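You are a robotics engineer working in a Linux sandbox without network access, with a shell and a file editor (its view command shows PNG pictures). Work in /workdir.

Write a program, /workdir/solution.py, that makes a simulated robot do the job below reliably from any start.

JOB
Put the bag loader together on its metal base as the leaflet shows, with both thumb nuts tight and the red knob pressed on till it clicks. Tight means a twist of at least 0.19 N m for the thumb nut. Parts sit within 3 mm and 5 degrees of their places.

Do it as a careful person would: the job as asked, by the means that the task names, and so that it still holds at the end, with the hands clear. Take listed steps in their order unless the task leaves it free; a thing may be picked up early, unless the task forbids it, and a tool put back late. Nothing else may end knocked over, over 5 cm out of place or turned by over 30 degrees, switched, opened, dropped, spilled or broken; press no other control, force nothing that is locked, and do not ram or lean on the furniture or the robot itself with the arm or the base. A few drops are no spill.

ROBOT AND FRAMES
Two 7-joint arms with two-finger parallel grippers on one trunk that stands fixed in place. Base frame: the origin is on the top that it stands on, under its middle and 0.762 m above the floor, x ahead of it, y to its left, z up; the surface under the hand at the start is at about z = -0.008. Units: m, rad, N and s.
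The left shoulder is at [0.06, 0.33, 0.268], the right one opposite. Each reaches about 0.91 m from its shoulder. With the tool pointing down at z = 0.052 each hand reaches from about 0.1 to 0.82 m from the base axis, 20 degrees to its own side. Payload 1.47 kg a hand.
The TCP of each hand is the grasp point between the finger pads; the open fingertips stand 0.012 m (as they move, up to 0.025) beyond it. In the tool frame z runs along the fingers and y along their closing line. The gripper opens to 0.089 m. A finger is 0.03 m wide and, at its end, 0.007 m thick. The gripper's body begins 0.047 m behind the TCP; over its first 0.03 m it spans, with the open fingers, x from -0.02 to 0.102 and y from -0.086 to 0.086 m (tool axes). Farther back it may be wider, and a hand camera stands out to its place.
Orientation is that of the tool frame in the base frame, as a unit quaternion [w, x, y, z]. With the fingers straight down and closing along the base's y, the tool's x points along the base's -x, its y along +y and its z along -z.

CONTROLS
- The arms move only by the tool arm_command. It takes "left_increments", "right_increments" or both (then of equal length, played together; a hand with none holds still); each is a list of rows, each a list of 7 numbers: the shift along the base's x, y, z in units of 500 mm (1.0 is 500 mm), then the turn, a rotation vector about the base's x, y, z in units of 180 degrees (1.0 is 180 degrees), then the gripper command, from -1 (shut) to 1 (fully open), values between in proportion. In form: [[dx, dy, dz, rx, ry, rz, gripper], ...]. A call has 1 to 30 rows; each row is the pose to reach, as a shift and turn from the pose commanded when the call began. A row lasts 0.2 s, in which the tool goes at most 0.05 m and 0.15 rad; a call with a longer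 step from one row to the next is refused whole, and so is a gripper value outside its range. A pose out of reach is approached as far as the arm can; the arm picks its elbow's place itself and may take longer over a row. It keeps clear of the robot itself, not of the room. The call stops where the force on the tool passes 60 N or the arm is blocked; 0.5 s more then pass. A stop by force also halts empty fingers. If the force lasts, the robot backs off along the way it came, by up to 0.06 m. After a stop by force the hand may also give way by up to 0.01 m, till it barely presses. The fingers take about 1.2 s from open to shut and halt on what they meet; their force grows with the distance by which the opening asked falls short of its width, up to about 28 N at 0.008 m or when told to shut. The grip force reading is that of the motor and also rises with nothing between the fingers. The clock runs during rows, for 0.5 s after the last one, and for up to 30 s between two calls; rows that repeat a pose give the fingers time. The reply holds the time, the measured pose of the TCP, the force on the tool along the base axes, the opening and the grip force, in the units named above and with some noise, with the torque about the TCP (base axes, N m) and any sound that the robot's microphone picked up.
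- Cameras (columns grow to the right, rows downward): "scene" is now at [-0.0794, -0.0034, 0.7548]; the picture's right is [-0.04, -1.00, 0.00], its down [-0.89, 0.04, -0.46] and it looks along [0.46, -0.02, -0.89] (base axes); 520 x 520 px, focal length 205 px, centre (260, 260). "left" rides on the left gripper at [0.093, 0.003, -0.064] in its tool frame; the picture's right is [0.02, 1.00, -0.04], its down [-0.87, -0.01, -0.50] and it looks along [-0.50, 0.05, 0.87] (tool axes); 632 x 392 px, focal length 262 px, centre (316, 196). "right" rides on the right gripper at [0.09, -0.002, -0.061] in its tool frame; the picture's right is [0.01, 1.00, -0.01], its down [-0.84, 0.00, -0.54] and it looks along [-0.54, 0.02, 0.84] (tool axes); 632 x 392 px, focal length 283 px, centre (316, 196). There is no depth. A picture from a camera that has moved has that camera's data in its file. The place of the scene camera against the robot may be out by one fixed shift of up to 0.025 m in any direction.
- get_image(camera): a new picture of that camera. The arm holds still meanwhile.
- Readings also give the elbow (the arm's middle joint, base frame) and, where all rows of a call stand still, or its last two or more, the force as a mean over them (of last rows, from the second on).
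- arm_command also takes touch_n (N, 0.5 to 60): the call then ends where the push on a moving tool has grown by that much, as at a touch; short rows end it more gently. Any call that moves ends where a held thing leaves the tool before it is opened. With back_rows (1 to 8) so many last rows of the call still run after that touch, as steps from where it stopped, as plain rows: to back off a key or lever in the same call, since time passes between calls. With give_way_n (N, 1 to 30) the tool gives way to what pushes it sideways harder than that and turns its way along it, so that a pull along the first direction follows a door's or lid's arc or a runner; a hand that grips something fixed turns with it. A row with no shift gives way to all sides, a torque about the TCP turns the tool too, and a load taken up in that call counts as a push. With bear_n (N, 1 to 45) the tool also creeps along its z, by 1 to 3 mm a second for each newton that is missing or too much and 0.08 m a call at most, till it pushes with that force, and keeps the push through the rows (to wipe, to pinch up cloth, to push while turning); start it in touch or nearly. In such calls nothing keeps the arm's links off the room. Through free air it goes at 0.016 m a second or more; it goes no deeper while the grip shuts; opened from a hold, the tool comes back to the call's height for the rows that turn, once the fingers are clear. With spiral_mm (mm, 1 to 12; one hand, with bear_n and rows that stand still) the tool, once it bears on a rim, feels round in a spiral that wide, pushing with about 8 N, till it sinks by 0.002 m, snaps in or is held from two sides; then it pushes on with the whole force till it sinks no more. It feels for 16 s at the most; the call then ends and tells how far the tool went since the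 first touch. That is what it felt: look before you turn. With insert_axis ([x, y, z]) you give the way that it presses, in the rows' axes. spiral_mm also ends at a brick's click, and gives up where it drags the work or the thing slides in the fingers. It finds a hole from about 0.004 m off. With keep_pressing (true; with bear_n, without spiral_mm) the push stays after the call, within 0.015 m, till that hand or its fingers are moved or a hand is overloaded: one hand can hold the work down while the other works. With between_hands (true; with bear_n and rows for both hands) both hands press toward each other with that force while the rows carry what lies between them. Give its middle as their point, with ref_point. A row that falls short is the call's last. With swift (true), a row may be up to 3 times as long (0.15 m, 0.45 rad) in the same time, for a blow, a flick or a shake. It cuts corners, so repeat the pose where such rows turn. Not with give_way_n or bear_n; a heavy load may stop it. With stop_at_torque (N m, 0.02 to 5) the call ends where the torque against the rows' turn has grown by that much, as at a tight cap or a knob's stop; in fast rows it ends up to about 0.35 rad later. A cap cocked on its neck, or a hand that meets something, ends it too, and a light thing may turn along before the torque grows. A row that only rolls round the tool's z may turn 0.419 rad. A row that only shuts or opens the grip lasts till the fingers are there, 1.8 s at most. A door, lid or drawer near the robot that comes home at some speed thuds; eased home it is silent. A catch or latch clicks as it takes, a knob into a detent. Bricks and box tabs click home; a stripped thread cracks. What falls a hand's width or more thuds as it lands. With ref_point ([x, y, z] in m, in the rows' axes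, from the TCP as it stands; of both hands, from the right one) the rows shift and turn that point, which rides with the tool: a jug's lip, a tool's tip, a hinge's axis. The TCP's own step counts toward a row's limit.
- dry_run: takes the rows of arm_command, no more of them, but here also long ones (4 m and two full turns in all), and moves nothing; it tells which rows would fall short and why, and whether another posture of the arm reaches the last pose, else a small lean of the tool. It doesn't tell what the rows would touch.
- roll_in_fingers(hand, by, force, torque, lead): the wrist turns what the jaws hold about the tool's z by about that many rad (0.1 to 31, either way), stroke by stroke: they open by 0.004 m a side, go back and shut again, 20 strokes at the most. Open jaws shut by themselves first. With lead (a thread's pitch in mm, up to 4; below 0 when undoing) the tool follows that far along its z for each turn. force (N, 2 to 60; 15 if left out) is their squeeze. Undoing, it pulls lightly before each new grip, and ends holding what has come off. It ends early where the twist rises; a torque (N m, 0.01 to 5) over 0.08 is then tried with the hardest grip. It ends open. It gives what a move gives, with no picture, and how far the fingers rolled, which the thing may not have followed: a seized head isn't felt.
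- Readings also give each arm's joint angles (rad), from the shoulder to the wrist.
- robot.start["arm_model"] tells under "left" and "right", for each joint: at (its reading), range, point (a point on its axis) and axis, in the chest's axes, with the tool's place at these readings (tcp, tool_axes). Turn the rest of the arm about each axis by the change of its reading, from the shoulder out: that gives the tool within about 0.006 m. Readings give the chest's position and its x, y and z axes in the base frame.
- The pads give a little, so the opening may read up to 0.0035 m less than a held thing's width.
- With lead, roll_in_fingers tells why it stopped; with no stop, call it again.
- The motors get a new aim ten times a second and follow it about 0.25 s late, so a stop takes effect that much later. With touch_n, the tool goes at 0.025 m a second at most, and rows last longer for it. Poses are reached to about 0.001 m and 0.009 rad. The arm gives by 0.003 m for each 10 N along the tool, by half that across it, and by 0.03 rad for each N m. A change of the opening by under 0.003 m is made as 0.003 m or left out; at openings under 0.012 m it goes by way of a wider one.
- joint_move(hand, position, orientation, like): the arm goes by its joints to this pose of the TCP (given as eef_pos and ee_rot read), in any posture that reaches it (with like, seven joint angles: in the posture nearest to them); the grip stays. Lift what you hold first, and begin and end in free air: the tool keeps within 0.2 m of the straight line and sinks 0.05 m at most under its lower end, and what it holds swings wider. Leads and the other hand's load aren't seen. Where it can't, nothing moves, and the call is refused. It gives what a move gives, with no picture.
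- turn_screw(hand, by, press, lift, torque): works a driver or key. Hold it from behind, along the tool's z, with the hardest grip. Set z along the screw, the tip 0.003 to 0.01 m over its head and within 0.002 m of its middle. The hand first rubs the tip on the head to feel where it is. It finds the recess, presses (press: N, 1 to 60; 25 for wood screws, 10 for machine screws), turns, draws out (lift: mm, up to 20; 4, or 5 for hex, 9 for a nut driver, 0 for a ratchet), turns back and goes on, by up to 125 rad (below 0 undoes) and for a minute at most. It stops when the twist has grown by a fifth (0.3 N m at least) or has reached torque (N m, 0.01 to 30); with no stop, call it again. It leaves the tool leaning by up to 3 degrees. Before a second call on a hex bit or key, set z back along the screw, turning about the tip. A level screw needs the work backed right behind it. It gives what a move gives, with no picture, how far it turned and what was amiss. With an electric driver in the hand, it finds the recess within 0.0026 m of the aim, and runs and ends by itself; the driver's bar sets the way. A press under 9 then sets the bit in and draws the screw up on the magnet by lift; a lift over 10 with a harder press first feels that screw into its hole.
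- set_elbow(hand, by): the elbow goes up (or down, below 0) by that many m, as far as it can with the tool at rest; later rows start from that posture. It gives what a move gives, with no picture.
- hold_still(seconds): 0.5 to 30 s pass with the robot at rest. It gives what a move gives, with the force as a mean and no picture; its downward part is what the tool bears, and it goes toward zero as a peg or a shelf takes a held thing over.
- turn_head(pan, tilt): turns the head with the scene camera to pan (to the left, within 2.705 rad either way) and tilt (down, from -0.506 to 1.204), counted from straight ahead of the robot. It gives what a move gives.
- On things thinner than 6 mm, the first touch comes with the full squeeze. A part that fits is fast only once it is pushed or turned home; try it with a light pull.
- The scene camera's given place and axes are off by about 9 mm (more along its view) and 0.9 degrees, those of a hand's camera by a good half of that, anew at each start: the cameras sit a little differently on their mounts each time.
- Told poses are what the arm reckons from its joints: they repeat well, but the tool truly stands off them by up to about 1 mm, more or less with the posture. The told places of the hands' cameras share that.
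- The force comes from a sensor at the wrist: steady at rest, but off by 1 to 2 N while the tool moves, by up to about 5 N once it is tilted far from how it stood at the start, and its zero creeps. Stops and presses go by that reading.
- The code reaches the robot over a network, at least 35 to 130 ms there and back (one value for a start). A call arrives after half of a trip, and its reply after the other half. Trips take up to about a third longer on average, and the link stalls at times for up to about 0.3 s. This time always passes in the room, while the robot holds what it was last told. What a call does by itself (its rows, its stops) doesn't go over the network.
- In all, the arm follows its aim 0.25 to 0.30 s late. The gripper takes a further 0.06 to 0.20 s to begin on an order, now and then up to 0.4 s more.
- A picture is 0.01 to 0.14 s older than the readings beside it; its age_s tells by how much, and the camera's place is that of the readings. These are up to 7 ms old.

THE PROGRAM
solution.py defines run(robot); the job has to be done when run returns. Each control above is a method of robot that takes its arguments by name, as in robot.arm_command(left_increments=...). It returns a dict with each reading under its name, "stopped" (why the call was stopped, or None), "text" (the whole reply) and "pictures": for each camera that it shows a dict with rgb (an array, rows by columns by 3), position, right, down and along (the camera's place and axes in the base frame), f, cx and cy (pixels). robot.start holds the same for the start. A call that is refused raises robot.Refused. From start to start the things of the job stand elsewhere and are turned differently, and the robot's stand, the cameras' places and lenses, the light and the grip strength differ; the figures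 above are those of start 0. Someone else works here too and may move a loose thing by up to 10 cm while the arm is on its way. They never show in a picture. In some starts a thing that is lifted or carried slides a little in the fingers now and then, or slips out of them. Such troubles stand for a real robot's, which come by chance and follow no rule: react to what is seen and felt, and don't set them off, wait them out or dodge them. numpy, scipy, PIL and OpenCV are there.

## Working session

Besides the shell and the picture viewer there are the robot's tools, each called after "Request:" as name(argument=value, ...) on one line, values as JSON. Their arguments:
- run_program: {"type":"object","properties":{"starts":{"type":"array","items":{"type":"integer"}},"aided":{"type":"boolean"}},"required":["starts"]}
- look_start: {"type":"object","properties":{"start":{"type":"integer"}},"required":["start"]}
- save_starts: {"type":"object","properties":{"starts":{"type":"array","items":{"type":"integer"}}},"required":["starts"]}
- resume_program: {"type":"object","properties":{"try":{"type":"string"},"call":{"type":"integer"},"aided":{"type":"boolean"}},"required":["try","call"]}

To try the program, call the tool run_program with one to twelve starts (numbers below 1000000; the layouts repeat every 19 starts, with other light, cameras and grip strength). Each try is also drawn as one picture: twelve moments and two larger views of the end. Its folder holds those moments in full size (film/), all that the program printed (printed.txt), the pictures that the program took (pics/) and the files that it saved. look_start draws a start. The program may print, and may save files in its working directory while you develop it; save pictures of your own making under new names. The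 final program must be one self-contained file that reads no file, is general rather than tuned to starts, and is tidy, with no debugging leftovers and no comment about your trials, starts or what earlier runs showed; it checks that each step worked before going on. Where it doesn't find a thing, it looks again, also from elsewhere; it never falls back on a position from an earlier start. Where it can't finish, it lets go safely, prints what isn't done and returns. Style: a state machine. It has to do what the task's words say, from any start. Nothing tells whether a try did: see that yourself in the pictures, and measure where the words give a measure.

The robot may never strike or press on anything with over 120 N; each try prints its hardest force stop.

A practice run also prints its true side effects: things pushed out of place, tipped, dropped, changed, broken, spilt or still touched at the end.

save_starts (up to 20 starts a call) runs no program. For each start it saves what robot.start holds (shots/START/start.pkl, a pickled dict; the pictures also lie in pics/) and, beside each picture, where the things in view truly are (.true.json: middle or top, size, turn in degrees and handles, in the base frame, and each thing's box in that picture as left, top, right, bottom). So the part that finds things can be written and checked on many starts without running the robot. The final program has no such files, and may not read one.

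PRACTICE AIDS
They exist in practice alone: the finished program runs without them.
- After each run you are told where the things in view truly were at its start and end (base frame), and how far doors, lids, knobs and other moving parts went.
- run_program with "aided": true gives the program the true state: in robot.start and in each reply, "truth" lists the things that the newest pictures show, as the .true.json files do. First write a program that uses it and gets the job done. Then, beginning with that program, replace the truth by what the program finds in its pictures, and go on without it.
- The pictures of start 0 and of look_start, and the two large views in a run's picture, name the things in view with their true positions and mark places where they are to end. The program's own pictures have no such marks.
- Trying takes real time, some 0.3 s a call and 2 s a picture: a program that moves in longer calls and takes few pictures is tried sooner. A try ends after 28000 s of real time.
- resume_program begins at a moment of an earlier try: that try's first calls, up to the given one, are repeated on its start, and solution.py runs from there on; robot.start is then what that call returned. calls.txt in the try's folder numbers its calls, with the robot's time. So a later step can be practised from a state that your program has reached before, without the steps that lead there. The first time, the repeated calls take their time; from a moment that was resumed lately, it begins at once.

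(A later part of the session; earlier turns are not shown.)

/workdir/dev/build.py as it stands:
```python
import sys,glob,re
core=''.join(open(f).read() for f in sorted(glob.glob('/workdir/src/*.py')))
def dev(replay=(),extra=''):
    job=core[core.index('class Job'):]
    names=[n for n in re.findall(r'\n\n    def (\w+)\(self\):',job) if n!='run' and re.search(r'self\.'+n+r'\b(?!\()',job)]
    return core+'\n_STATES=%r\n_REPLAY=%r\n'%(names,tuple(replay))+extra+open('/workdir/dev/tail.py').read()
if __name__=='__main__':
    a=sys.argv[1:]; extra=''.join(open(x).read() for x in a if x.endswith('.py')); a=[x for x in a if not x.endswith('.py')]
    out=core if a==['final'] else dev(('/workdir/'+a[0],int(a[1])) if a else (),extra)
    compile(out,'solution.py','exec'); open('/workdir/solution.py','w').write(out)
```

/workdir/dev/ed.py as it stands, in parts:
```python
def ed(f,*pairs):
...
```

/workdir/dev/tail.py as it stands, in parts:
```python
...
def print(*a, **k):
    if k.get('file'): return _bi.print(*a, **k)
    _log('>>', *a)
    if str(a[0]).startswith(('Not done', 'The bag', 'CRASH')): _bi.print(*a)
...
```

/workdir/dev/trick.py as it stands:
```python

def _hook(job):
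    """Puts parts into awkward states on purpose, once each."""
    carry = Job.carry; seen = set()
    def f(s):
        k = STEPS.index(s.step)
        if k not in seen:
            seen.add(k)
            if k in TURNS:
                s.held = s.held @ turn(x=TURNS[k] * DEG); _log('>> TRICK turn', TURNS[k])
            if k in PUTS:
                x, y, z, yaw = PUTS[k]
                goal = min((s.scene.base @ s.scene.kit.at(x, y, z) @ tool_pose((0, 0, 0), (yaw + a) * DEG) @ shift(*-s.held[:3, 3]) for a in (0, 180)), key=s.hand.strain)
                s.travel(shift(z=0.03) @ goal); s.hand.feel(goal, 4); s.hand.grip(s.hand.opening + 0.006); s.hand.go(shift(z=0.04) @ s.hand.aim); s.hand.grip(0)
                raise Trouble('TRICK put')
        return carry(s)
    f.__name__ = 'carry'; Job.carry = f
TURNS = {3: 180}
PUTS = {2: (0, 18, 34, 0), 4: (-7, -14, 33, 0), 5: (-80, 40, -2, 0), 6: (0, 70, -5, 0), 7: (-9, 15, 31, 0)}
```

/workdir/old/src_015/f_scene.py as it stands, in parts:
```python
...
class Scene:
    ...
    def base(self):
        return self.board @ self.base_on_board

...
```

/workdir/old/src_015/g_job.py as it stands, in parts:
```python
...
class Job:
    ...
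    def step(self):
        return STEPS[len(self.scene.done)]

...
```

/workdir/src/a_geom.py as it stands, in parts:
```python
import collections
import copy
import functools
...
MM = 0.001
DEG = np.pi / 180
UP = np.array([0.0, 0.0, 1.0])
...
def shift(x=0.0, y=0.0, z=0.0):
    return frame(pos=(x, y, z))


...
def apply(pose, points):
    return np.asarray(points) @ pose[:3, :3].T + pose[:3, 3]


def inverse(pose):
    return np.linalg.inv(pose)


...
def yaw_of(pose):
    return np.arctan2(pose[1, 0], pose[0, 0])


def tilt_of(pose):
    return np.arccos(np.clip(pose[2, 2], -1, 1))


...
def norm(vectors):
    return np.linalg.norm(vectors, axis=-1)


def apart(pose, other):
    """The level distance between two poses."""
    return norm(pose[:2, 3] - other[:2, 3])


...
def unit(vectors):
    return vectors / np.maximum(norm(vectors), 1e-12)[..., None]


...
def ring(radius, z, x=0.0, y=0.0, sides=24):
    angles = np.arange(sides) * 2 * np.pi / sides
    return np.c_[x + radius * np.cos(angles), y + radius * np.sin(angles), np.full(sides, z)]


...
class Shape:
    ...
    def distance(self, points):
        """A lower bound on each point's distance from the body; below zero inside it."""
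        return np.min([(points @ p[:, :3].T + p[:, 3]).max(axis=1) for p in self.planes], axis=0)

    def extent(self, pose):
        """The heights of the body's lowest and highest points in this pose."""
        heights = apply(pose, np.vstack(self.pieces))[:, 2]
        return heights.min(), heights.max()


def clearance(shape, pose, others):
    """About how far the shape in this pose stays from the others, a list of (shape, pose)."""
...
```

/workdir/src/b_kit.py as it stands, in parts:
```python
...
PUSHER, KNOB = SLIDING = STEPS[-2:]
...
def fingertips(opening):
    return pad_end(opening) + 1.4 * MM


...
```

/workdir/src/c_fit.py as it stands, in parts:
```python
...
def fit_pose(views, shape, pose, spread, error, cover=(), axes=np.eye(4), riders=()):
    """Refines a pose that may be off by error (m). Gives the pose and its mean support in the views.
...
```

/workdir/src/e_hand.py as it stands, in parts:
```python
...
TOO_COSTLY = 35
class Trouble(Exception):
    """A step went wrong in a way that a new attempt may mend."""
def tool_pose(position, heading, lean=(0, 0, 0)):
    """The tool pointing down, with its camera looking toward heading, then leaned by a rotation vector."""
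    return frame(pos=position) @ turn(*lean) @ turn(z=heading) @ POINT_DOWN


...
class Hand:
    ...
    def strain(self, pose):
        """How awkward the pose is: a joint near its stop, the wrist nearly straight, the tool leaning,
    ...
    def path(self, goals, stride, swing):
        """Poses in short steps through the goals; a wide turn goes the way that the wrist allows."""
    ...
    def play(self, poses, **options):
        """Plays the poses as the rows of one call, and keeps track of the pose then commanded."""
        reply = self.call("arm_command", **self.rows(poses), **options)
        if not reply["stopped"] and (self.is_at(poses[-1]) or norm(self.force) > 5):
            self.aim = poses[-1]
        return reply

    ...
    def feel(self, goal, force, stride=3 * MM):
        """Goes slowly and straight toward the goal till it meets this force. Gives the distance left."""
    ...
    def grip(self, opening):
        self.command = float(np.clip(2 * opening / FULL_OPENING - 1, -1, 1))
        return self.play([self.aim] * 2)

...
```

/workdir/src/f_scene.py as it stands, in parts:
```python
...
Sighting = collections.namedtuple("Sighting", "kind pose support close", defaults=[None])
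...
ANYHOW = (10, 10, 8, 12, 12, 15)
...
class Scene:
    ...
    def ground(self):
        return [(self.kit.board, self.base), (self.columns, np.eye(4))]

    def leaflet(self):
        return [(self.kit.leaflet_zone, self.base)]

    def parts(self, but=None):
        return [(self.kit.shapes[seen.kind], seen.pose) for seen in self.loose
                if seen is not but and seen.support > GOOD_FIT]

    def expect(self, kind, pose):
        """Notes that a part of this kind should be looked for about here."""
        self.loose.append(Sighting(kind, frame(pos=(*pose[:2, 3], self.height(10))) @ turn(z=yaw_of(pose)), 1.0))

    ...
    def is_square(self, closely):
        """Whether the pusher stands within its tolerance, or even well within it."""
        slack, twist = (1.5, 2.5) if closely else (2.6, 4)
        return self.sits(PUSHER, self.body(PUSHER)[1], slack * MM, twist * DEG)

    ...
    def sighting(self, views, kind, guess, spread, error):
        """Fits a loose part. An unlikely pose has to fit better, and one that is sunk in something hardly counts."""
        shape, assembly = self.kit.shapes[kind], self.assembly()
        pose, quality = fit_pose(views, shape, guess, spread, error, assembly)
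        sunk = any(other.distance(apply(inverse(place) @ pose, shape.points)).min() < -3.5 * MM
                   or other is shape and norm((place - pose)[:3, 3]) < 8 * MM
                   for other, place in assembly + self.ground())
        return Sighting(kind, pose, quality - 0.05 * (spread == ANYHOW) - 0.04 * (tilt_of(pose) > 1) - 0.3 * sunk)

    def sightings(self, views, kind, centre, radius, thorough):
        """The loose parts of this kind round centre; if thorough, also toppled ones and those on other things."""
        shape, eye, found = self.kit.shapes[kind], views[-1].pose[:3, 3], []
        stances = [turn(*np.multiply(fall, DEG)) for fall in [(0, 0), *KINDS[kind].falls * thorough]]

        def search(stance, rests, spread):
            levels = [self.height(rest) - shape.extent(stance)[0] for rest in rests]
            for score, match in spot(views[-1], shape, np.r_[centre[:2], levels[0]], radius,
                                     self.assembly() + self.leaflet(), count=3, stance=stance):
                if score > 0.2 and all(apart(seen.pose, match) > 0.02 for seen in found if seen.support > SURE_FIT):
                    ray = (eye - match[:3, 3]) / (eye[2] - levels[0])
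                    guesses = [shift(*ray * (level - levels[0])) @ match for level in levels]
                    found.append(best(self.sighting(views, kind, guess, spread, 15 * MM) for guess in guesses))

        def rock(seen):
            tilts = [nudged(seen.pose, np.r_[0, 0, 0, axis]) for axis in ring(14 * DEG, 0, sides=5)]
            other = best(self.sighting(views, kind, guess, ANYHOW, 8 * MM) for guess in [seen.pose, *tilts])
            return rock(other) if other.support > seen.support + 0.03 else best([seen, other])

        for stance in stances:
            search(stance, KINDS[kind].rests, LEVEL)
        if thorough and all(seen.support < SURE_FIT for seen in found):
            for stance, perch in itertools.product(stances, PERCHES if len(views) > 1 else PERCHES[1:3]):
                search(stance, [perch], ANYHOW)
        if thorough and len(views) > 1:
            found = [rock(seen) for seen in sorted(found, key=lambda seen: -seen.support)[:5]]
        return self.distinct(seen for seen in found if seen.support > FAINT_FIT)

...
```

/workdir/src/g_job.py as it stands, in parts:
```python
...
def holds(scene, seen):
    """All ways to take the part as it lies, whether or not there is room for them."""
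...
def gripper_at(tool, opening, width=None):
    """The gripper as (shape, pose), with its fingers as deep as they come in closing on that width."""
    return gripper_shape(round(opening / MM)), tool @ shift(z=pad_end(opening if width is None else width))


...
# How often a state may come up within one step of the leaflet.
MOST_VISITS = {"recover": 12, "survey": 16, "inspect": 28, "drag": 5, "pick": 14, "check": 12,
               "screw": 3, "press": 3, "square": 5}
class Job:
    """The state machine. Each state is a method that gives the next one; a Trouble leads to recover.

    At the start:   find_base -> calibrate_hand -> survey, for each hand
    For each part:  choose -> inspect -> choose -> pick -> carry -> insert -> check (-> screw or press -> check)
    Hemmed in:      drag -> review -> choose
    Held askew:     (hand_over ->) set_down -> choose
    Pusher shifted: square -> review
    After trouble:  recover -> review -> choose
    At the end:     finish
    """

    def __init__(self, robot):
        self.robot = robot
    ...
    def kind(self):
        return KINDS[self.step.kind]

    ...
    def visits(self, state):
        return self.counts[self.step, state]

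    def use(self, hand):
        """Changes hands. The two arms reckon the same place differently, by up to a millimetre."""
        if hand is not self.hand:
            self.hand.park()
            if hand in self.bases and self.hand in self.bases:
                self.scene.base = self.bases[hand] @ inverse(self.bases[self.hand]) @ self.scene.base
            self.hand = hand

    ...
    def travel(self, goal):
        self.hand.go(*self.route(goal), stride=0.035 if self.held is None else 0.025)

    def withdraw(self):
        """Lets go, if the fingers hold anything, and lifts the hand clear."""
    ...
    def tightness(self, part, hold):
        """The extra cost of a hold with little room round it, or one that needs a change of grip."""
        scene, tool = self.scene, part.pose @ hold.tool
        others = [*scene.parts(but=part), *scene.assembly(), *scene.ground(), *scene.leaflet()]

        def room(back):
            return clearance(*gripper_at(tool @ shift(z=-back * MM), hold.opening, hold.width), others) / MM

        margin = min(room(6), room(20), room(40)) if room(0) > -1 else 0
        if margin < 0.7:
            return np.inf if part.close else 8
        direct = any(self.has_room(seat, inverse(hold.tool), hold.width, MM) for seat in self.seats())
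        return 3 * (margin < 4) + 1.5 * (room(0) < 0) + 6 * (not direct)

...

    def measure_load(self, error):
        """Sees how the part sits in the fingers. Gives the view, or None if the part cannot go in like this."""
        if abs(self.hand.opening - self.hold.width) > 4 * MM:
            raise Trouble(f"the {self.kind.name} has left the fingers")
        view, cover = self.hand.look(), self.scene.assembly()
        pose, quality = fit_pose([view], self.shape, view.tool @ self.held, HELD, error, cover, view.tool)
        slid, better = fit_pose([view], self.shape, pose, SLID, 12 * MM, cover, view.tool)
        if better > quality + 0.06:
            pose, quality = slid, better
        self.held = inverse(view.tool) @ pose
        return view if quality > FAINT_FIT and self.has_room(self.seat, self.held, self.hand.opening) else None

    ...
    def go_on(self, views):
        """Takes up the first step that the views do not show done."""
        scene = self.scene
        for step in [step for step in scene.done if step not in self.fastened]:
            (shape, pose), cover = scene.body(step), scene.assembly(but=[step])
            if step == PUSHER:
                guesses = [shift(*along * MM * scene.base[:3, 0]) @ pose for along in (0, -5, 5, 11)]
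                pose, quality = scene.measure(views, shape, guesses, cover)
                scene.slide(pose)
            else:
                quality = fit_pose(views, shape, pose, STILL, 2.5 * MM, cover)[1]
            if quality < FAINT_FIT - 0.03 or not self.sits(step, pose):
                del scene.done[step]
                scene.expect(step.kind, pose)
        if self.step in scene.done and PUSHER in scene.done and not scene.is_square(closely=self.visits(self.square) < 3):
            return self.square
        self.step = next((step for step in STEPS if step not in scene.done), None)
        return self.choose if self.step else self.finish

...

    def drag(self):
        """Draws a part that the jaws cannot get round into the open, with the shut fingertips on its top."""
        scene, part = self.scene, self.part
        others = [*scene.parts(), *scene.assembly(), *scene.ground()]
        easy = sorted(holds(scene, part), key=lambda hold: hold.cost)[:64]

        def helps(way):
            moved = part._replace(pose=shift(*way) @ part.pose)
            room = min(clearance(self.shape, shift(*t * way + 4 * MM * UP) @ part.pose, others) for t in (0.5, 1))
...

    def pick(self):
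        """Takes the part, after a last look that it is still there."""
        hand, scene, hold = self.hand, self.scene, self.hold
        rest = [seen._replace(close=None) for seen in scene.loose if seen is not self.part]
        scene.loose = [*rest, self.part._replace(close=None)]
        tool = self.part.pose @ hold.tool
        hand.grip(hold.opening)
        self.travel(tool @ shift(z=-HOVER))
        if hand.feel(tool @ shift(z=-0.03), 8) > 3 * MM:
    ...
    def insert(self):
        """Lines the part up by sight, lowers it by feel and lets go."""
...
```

```bash
cd /workdir && cat dev/ed.py && cat > /tmp/e1.py <<'EOF'
import sys; sys.path.insert(0,'/workdir/dev')
s=open('/workdir/src/g_job.py').read()
a=s.index('    def drag(self):'); b=s.index('    def pick(self):')
new='''    def shove(self):
        """Moves a part that the jaws cannot get round into the open, with the shut fingertips."""
        styles = (True, False) if self.visits(self.shove) % 2 else (False, True)
        for from_behind, way in itertools.product(styles, self.ways_into_the_open()):
            cost, hand, tool = min(self.strokes(way, from_behind), key=lambda stroke: stroke[0])
            if cost < TOO_COSTLY:
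                break
        else:
            raise Trouble(f"no hand can get at the {self.kind.name}")
        self.scene.expect(self.step.kind, shift(*way / 2) @ self.part.pose)
        self.use(hand)
        hand.grip(0)
        self.travel(shift(z=0.04) @ tool)
        if from_behind:
            if hand.feel(tool, 3) < 2 * MM:
                hand.feel(shift(*way + 4 * MM * unit(way)) @ tool, 6)
        elif hand.feel(shift(z=-0.012) @ tool, 3) > 2 * MM:
            hand.play(hand.path([shift(*way) @ hand.aim], 3 * MM, 0.1), bear_n=4)
        self.withdraw()
        return self.review

'''
s=s[:a]+new+s[b:]
helpers='''    def ways_into_the_open(self):
        """The level shifts after which the jaws would get round the chosen part, the shortest first."""
        scene, part = self.scene, self.part
        easy = sorted(holds(scene, part), key=lambda hold: hold.cost)[:64]

        def helps(way):
            moved = part._replace(pose=shift(*way) @ part.pose)
            places = [shift(*t * way + 4 * MM * UP) @ part.pose for t in (0.5, 1)]
            tools = (moved.pose @ hold.tool for hold in easy if self.tightness(moved, hold) < np.inf)
            return (all(clearance(self.shape, place, scene.obstacles()) > -MM for place in places)
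                    and any(hand.strain(tool) < 10 for tool in tools for hand in self.hands))

        ways = [scene.base[:3, :3] @ way for far in (18, 35, 55) for way in ring(far * MM, 0, sides=12)]
        return [*filter(helps, ways), 0.03 * unit((part.pose - scene.base)[:3, 3] * (1, 1, 0))]

    def strokes(self, way, from_behind):
        """Where the shut fingertips may set in to push the part this way, or to draw it by its top.

        Gives each as (cost, hand, tool).
        """
        scene, part = self.scene, self.part
        top = np.r_[part.pose[:2, 3], self.shape.extent(part.pose)[1] + fingertips(0)]
        for heading, aside in itertools.product(range(0, 360, 30), [0] if from_behind else [0, 13, -13]):
            tool = tool_pose(top - 5 * MM * from_behind * UP, yaw_of(scene.base) + heading * DEG) @ shift(x=aside * MM)
            while from_behind and clearance(*gripper_at(tool, 0), [(self.shape, part.pose)]) < 2 * MM:
                tool = shift(*-3 * MM * unit(way)) @ tool
            room = min(clearance(*gripper_at(shift(*t * way) @ tool, 0), scene.obstacles()) for t in (0, 0.5, 1))
            for hand in self.hands:
                cost = hand.strain(tool) + (room < 4 * MM) + 100 * apart(tool, part.pose) if room > MM else np.inf
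                yield cost, hand, tool

'''
a=s.index('    def measure_load(self')
s=s[:a]+helpers+s[a:]
s=s.replace('"drag": 5','"shove": 5').replace('Hemmed in:      drag -> review','Hemmed in:      shove -> review')
s=s.replace('''        scene, tool = self.scene, part.pose @ hold.tool
        others = [*scene.parts(but=part), *scene.assembly(), *scene.ground(), *scene.leaflet()]
''','''        tool, others = part.pose @ hold.tool, self.scene.obstacles(but=part)
''')
open('/workdir/src/g_job.py','w').write(s)
s=open('/workdir/src/f_scene.py').read()
s=s.replace('''    def expect(self, kind, pose):''','''    def obstacles(self, but=None):
        return [*self.parts(but), *self.assembly(), *self.ground(), *self.leaflet()]

    def expect(self, kind, pose):''')
old=s[s.index('        """Fits a loose part.'):s.index('    def sightings(self')]
new='''        """Fits a loose part. An unlikely pose has to fit better, and one that is sunk in something hardly counts."""
        shape, assembly = self.kit.shapes[kind], self.assembly()
        pose, quality = fit_pose(views, shape, guess, spread, error, assembly)
        if any(other is shape and norm((place - pose)[:3, 3]) < 8 * MM for other, place in assembly):
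            return Sighting(kind, pose, 0.0)
        sunk = any(other.distance(apply(inverse(place) @ pose, shape.points)).min() < -3.5 * MM
                   for other, place in assembly + self.ground())
        return Sighting(kind, pose, quality - 0.05 * (spread == ANYHOW) - 0.04 * (tilt_of(pose) > 1) - 0.3 * sunk)

'''
s=s.replace(old,new)
open('/workdir/src/f_scene.py','w').write(s)
EOF
python3 /tmp/e1.py && grep -n "drag" src/*.py dev/sum.py; sed -i "s/'drag'/'shove'/; s/drag=/shove=/" dev/sum.py; python3 dev/build.py dev/trick.py
```

```text
def ed(f,*pairs):
    p='/workdir/'+f; s=open(p).read()
    for old,new in zip(pairs[::2],pairs[1::2]):
        if isinstance(old,tuple):
            a=s.index(old[0]); b=s.index(old[1],a+1) if old[1] else len(s); s=s[:a]+new+s[b:]
        else:
            assert s.count(old)==1,(s.count(old),old); s=s.replace(old,new)
    open(p,'w').write(s)
src/g_job.py:393:        return self.drag if part.close else self.choose
src/g_job.py:621:            # The arm bends aside under load, which would drag the pusher along its slide.
dev/sum.py:3:AB=dict(find_base='F',calibrate_hand='C',survey='S',choose='',inspect='i',pick='p',carry='c',set_down='D',insert='n',release='',check='k',screw='W',press='P',recover='R',finish='END',hand_over='H',drag='G',review='V',unscrew='U',square='Q')
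```

Request:
run_program(starts=[0,9], aided=true)

```text
start 0: the program ran to its end; ended at 297 s after 223 calls; force stops 0; side effects: none; picture: runs/028_start0/film.png
truly, at the start (base frame, m): nose plate middle [0.406, -0.047, 0.014], turned -111.0 degrees; guide rail middle [0.191, 0.118, 0.009], turned -85.0 degrees; guide rail middle [0.379, 0.197, 0.009], turned 1.0 degrees; bridge bar middle [0.26, -0.161, 0.012], turned 57.0 degrees; pusher block middle [0.365, -0.156, 0.016], turned 72.0 degrees; thumb nut middle [0.319, -0.31, 0.001], turned -113.0 degrees; thumb nut middle [0.407, -0.214, 0.008], turned -85.0 degrees; pusher knob middle [0.207, 0.03, 0.013], turned 85.0 degrees; bag loader leaflet middle [0.557, -0.071, 0.12], turned -89.0 degrees; loader base middle [0.278, -0.058, 0.033], turned -92.0 degrees; bag loader kitting board middle [0.306, -0.041, 0.002], turned -92.0 degrees
truly, at the end (base frame, m): nose plate middle [0.279, -0.035, 0.031], turned -92.0 degrees; guide rail middle [0.314, -0.059, 0.037], turned -92.0 degrees; guide rail middle [0.294, -0.059, 0.041], turned -92.0 degrees; bridge bar middle [0.26, -0.161, 0.012], turned 57.0 degrees; pusher block middle [0.365, -0.156, 0.016], turned 72.0 degrees; thumb nut middle [0.319, -0.31, 0.001], turned -113.0 degrees; thumb nut middle [0.407, -0.214, 0.008], turned -85.0 degrees; pusher knob middle [0.207, 0.03, 0.013], turned 85.0 degrees; loader base middle [0.278, -0.058, 0.033], turned -92.0 degrees; bag loader kitting board middle [0.306, -0.041, 0.002], turned -92.0 degrees; bag loader leaflet middle [0.557, -0.071, 0.12], turned -89.0 degrees
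CRASH s, *a)
                                                                                                                   ~^^^^^^^
  File "solution.py", line 1408, in choose
    return self.drag if part.close else self.choose
           ^^^^^^^^^
AttributeError: 'Job' object has no attribute 'drag'

start 9: the program ran to its end; ended at 296 s after 212 calls; force stops 0; side effects: none; picture: runs/028_start9/film.png
truly, at the start (base frame, m): nose plate middle [0.458, -0.003, 0.019], turned 98.0 degrees; guide rail middle [0.347, 0.271, 0.014], turned 33.0 degrees; guide rail middle [0.218, 0.142, 0.014], turned 97.0 degrees; bridge bar middle [0.293, -0.148, 0.017], turned -90.0 degrees; pusher block middle [0.426, -0.139, 0.022], turned 147.0 degrees; thumb nut middle [0.463, -0.215, 0.013], turned -44.0 degrees; thumb nut middle [0.337, -0.233, 0.013], turned 49.0 degrees; pusher knob middle [0.488, -0.273, 0.018], turned 141.0 degrees; loader base middle [0.324, -0.028, 0.04], turned -90.0 degrees; bag loader kitting board middle [0.354, -0.008, 0.006], turned -90.0 degrees; bag loader leaflet middle [0.64, 0.017, 0.135], turned -92.0 degrees
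truly, at the end (base frame, m): nose plate middle [0.324, -0.002, 0.038], turned -90.0 degrees; guide rail middle [0.364, -0.029, 0.046], turned -90.0 degrees; guide rail middle [0.342, -0.028, 0.05], turned 90.0 degrees; bridge bar middle [0.293, -0.148, 0.017], turned -90.0 degrees; pusher block middle [0.426, -0.139, 0.022], turned 147.0 degrees; thumb nut middle [0.463, -0.215, 0.013], turned -44.0 degrees; thumb nut middle [0.337, -0.233, 0.013], turned 49.0 degrees; pusher knob middle [0.488, -0.273, 0.018], turned 141.0 degrees; loader base middle [0.324, -0.028, 0.04], turned -90.0 degrees; bag loader kitting board middle [0.354, -0.008, 0.006], turned -90.0 degrees; bag loader leaflet middle [0.64, 0.017, 0.135], turned -92.0 degrees
CRASH s, *a)
                                                                                                                   ~^^^^^^^
  File "solution.py", line 1408, in choose
    return self.drag if part.close else self.choose
           ^^^^^^^^^
AttributeError: 'Job' object has no attribute 'drag'
```

```bash
cd /workdir && sed -i 's/return self.drag if/return self.shove if/' src/g_job.py && cat > dev/lint.py <<'EOF'
import ast,glob,re,builtins,sys
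src=open(sys.argv[1]).read() if len(sys.argv)>1 else ''.join(open(f).read() for f in sorted(glob.glob('/workdir/src/*.py')))
T=ast.parse(src); attrs={}
for c in [n for n in T.body if isinstance(n,ast.ClassDef)]:
    d={n.name for n in c.body if isinstance(n,ast.FunctionDef)}|{t.id for n in c.body if isinstance(n,ast.Assign) for t in n.targets}
    d|={n.attr for n in ast.walk(c) if isinstance(n,ast.Attribute) and isinstance(n.ctx,ast.Store) and getattr(n.value,'id','')=='self'}
    attrs[c.name]=d
    for n in ast.walk(c):
        if isinstance(n,ast.Attribute) and getattr(n.value,'id','')=='self' and n.attr not in d: print('undefined',c.name,n.attr,n.lineno)
V=dict(scene='Scene',hand='Hand',giver='Hand',taker='Hand',other_hand='Hand',kit='Kit',view='View',shape='Shape',arm='Arm',camera='Camera')
for n in ast.walk(T):
    if isinstance(n,ast.Attribute):
        o=getattr(n.value,'id',None) or getattr(n.value,'attr',None)
        if o in V and n.attr not in attrs[V[o]]: print('undefined',o,n.attr,n.lineno)
names={n.id for n in ast.walk(T) if isinstance(n,ast.Name) and isinstance(n.ctx,ast.Store)}|{n.arg for n in ast.walk(T) if isinstance(n,ast.arg)}|{n.name for n in ast.walk(T) if isinstance(n,(ast.FunctionDef,ast.ClassDef,ast.ExceptHandler))}|{(n.asname or n.name) for n in ast.walk(T) if isinstance(n,ast.alias)}|set(dir(builtins))
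for n in ast.walk(T):
    if isinstance(n,ast.Name) and n.id not in names: print('unknown',n.id,n.lineno)
import symtable
top=symtable.symtable(src,'s','exec'); G={s.get_name() for s in top.get_symbols() if s.is_assigned() or s.is_imported()}|set(dir(builtins))
def walk(t):
    for s in t.get_symbols():
        if s.is_global() and s.get_name() not in G: print('unbound',t.get_name(),s.get_name())
    for c in t.get_children(): walk(c)
walk(top)
for f in ast.walk(T):
    if isinstance(f,ast.FunctionDef):
        st={n.id for n in ast.walk(f) if isinstance(n,ast.Name) and isinstance(n.ctx,ast.Store)}|{a.arg for a in f.args.args}; ld={n.id for n in ast.walk(f) if isinstance(n,ast.Name) and isinstance(n.ctx,ast.Load)}
        for u in st-ld-{'_','self'}: print('unused local',f.name,u)
for d in set().union(*attrs.values())|(G-set(dir(builtins))):
    if len(re.findall(r'\b'+d+r'\b',src))<2 and d not in('run',): print('unused',d)
for i,l in enumerate(src.split('\n'),1):
    if len(l)>120: print('long',i,len(l),l.strip()[:50])
EOF
python3 dev/lint.py; python3 dev/build.py dev/trick.py
```

```text
long 1317 122 if self.step in scene.done and PUSHER in scene.don
```

Request:
run_program(starts=[0,9], aided=true)

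```text
start 0: the program ran to its end; ended at 1838 s after 1010 calls; force stops 0; side effects: none; picture: runs/029_start0/film.png
truly, at the start (base frame, m): nose plate middle [0.406, -0.047, 0.014], turned -111.0 degrees; guide rail middle [0.191, 0.118, 0.009], turned -85.0 degrees; guide rail middle [0.379, 0.197, 0.009], turned 1.0 degrees; bridge bar middle [0.26, -0.161, 0.012], turned 57.0 degrees; pusher block middle [0.365, -0.156, 0.016], turned 72.0 degrees; thumb nut middle [0.319, -0.31, 0.001], turned -113.0 degrees; thumb nut middle [0.407, -0.214, 0.008], turned -85.0 degrees; pusher knob middle [0.207, 0.03, 0.013], turned 85.0 degrees; bag loader leaflet middle [0.557, -0.071, 0.12], turned -89.0 degrees; loader base middle [0.278, -0.058, 0.033], turned -92.0 degrees; bag loader kitting board middle [0.306, -0.041, 0.002], turned -92.0 degrees
truly, at the end (base frame, m): nose plate middle [0.278, -0.035, 0.031], turned -92.0 degrees; guide rail middle [0.314, -0.06, 0.037], turned -93.0 degrees; guide rail middle [0.242, -0.056, 0.037], turned -93.0 degrees; bridge bar middle [0.28, -0.027, 0.05], turned 87.0 degrees; pusher block middle [0.277, -0.086, 0.048], turned -94.0 degrees; thumb nut middle [0.244, -0.024, 0.061], turned -140.0 degrees; thumb nut middle [0.316, -0.028, 0.061], turned -78.0 degrees; pusher knob middle [0.277, -0.086, 0.066], turned 82.0 degrees; loader base middle [0.278, -0.058, 0.033], turned -93.0 degrees
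The bag loader is put together.

start 9: the program ran to its end; ended at 2061 s after 1157 calls; force stops 0; side effects: none; picture: runs/029_start9/film.png
truly, at the start (base frame, m): nose plate middle [0.458, -0.003, 0.019], turned 98.0 degrees; guide rail middle [0.347, 0.271, 0.014], turned 33.0 degrees; guide rail middle [0.218, 0.142, 0.014], turned 97.0 degrees; bridge bar middle [0.293, -0.148, 0.017], turned -90.0 degrees; pusher block middle [0.426, -0.139, 0.022], turned 147.0 degrees; thumb nut middle [0.463, -0.215, 0.013], turned -44.0 degrees; thumb nut middle [0.337, -0.233, 0.013], turned 49.0 degrees; pusher knob middle [0.488, -0.273, 0.018], turned 141.0 degrees; loader base middle [0.324, -0.028, 0.04], turned -90.0 degrees; bag loader kitting board middle [0.354, -0.008, 0.006], turned -90.0 degrees; bag loader leaflet middle [0.64, 0.017, 0.135], turned -92.0 degrees
truly, at the end (base frame, m): nose plate middle [0.324, -0.003, 0.038], turned -91.0 degrees; guide rail middle [0.363, -0.028, 0.046], turned -90.0 degrees; guide rail middle [0.284, -0.028, 0.046], turned 90.0 degrees; bridge bar middle [0.324, 0.007, 0.06], turned 89.0 degrees; pusher block middle [0.323, -0.055, 0.058], turned -90.0 degrees; thumb nut middle [0.285, 0.008, 0.073], turned -107.0 degrees; thumb nut middle [0.363, 0.007, 0.073], turned 164.0 degrees; pusher knob middle [0.323, -0.055, 0.078], turned 101.0 degrees
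The bag loader is put together.
```

```bash
cd /workdir && python3 dev/sum.py 029; cat dev/sum.py; ls runs/029_start0; grep -h -E "roll_in|click|snap" runs/029_start0/log.txt | cut -c1-420 | tail -8
```

```text
029_start0 n1009 cpu219  0FCSCSipcnk 1ipcnk 2ipRViGVipRVipcnk 3ipcHDRipcHDipcnk 4ipRVipcnkWk 5ipRViGViGVipcHDipcDipcnkWk 6ipRVipcDipcnkQV 7ipRVipcnk 8END | 196:TRICK put; 256:DROP; 348:DROP; JUDGE 2 0 0 2 1 1 2 2![2. 0. 1.]
029_start9 n1156 cpu329  0FCSCSipcnk 1ipcnk 2ipRViGVipRVipcnk 3ipcHDipcHDipcRVipcnk 4ipRViGViGViGViGVipcnkWk 5ipRV 0ipcnk 5iGRVSiSiGRVSiGVipcnkWk 6ipRVipcDipcnk 7ipRVipcnkPkQV 8END | 194:TRICK put; 252:DROP; 428:stopped (left hand): DROP; 757:no hand can get at thumb nut; 939:TRICK put; JUDGE 0 0 1 0 0 1 1 1
# sum.py prefix... : compact summary of runs
import sys,glob,re,os
AB=dict(find_base='F',calibrate_hand='C',survey='S',choose='',inspect='i',pick='p',carry='c',set_down='D',insert='n',release='',check='k',screw='W',press='P',recover='R',finish='END',hand_over='H',shove='G',review='V',unscrew='U',square='Q')
for pre in sys.argv[1:]:
    if pre.startswith('-'): continue
    for d in sorted(glob.glob('/workdir/runs/'+pre+'*')):
        if not os.path.exists(d+'/log.txt'): continue
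        L=open(d+'/log.txt').read().split('\n'); seq=''; last=None; n=0; tr=[]; cpu=0
        for l in L:
            m=re.match(r'(\d+) ',l)
            if m: n=int(m[1])
            if l.startswith('=='):
                w=l.split(); cpu=w[4]
                if w[2]!=last: seq+=' '+w[2]; last=w[2]
                seq+=AB.get(w[1],w[1])
            if l.startswith(('>> Trouble','>> Not','>> CRASH','>> The hand')):
                t=re.sub(r'stopped in row \d+ \((l|r)\w+ hand\): |; the commanded.*|Trouble: |>> |the ','',l); t=t.replace('held thing left tool','DROP').replace('DROP (injected)','inj')[:44]
                if not t.startswith('Not done') and not any(x.endswith(t) and len(t)>5 for x in tr[-3:]): tr.append('%d:%s'%(n,t))
            if l.startswith('>> JUDGE'): tr.append(l[3:])
        print(os.path.basename(d),'n%d cpu%s'%(n,cpu),seq,'|','; '.join(tr))
calls.txt
eps.pkl
film
film.png
fits.pkl
log.txt
pics
printed.txt
rec.pkl
solution.py
556 t978 roll_in_fingers r  {'by': 8.0, 'lead': 1.0, 'torque': 0.28} p [315.8 -27.   84.1] F [-0.8, 0.3, -0.2] w38.5 g0 q7 -0.0 fingers rolled: 4.136 | strokes: 4 | stopped: the twist at the wrist rose to the torque asked for
773 t1353 roll_in_fingers r  {'by': 8.0, 'lead': 1.0, 'torque': 0.28} p [243.3 -24.4  86.5] F [-0.5, 0.5, 0.2] w38.1 g0 q7 1.7 fingers rolled: 7.994 | strokes: 4
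777 t1388 roll_in_fingers r  {'by': 8.0, 'lead': 1.0, 'torque': 0.28} p [243.  -24.1  83.5] F [-0.6, 0.6, 0.3] w38.5 g0 q7 1.7 fingers rolled: 7.994 | strokes: 4
781 t1423 roll_in_fingers r  {'by': 8.0, 'lead': 1.0, 'torque': 0.28} p [243.6 -24.3  84. ] F [-0.1, 0.9, 0.4] w38.8 g0 q7 1.7 fingers rolled: 7.994 | strokes: 4
785 t1458 roll_in_fingers r  {'by': 8.0, 'lead': 1.0, 'torque': 0.28} p [244.  -24.4  83.5] F [-0.3, 0.1, 0.3] w38.5 g0 q7 1.7 fingers rolled: 7.994 | strokes: 4
789 t1493 roll_in_fingers r  {'by': 8.0, 'lead': 1.0, 'torque': 0.28} p [244.6 -24.7  83.5] F [-0.4, 0.2, -0.1] w38.5 g0 q7 1.7 fingers rolled: 7.994 | strokes: 4
793 t1535 roll_in_fingers r  {'by': 8.0, 'lead': 1.0, 'torque': 0.28} p [244.  -24.3  83.9] F [-0.7, 0.4, 0.3] w39.5 g0 q7 0.1 fingers rolled: 3.962 | strokes: 5 | stopped: the twist at the wrist rose to the torque asked for
991 t1816  l n11 d[  0.    0.  -18.5] {'touch_n': 5} p [279.5 -91.8  94.2] F [-0.8, -1.0, -0.5] w24.1 g28 q7 0.0 heard: snap | stopped in row 11 (left hand): the force on the tool changed by as much as was asked; the commanded pose now lies on the row's line, as far along as the tool got
```

```bash
cd /workdir && cat > /tmp/e2.py <<'EOF'
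import sys; sys.path.insert(0,'/workdir/dev')
from ed import ed
ed('src/a_geom.py','import collections\n','''"""Puts the bag loader together on its metal base.

The leaflet's order is: nose plate, both guide rails, bridge bar, both thumb nuts, pusher block, red knob.
Things are found by fitting the kit's drawing to the edges in the pictures of the hands' cameras, which are
first measured against the base. Each part is lined up by sight, lowered by feel and checked by sight; the nuts
are turned till they hold the torque, and the knob is pressed till it clicks. Job is the state machine.
"""
import collections
''')
ed('src/g_job.py','''        if self.step in scene.done and PUSHER in scene.done and not scene.is_square(closely=self.visits(self.square) < 3):
''','''        if {self.step, PUSHER} <= set(scene.done) and not scene.is_square(closely=self.visits(self.square) < 3):
''')
EOF
python3 /tmp/e2.py; python3 dev/lint.py; python3 dev/build.py; cp -r src old/src_030
```

```text
(no output)
```

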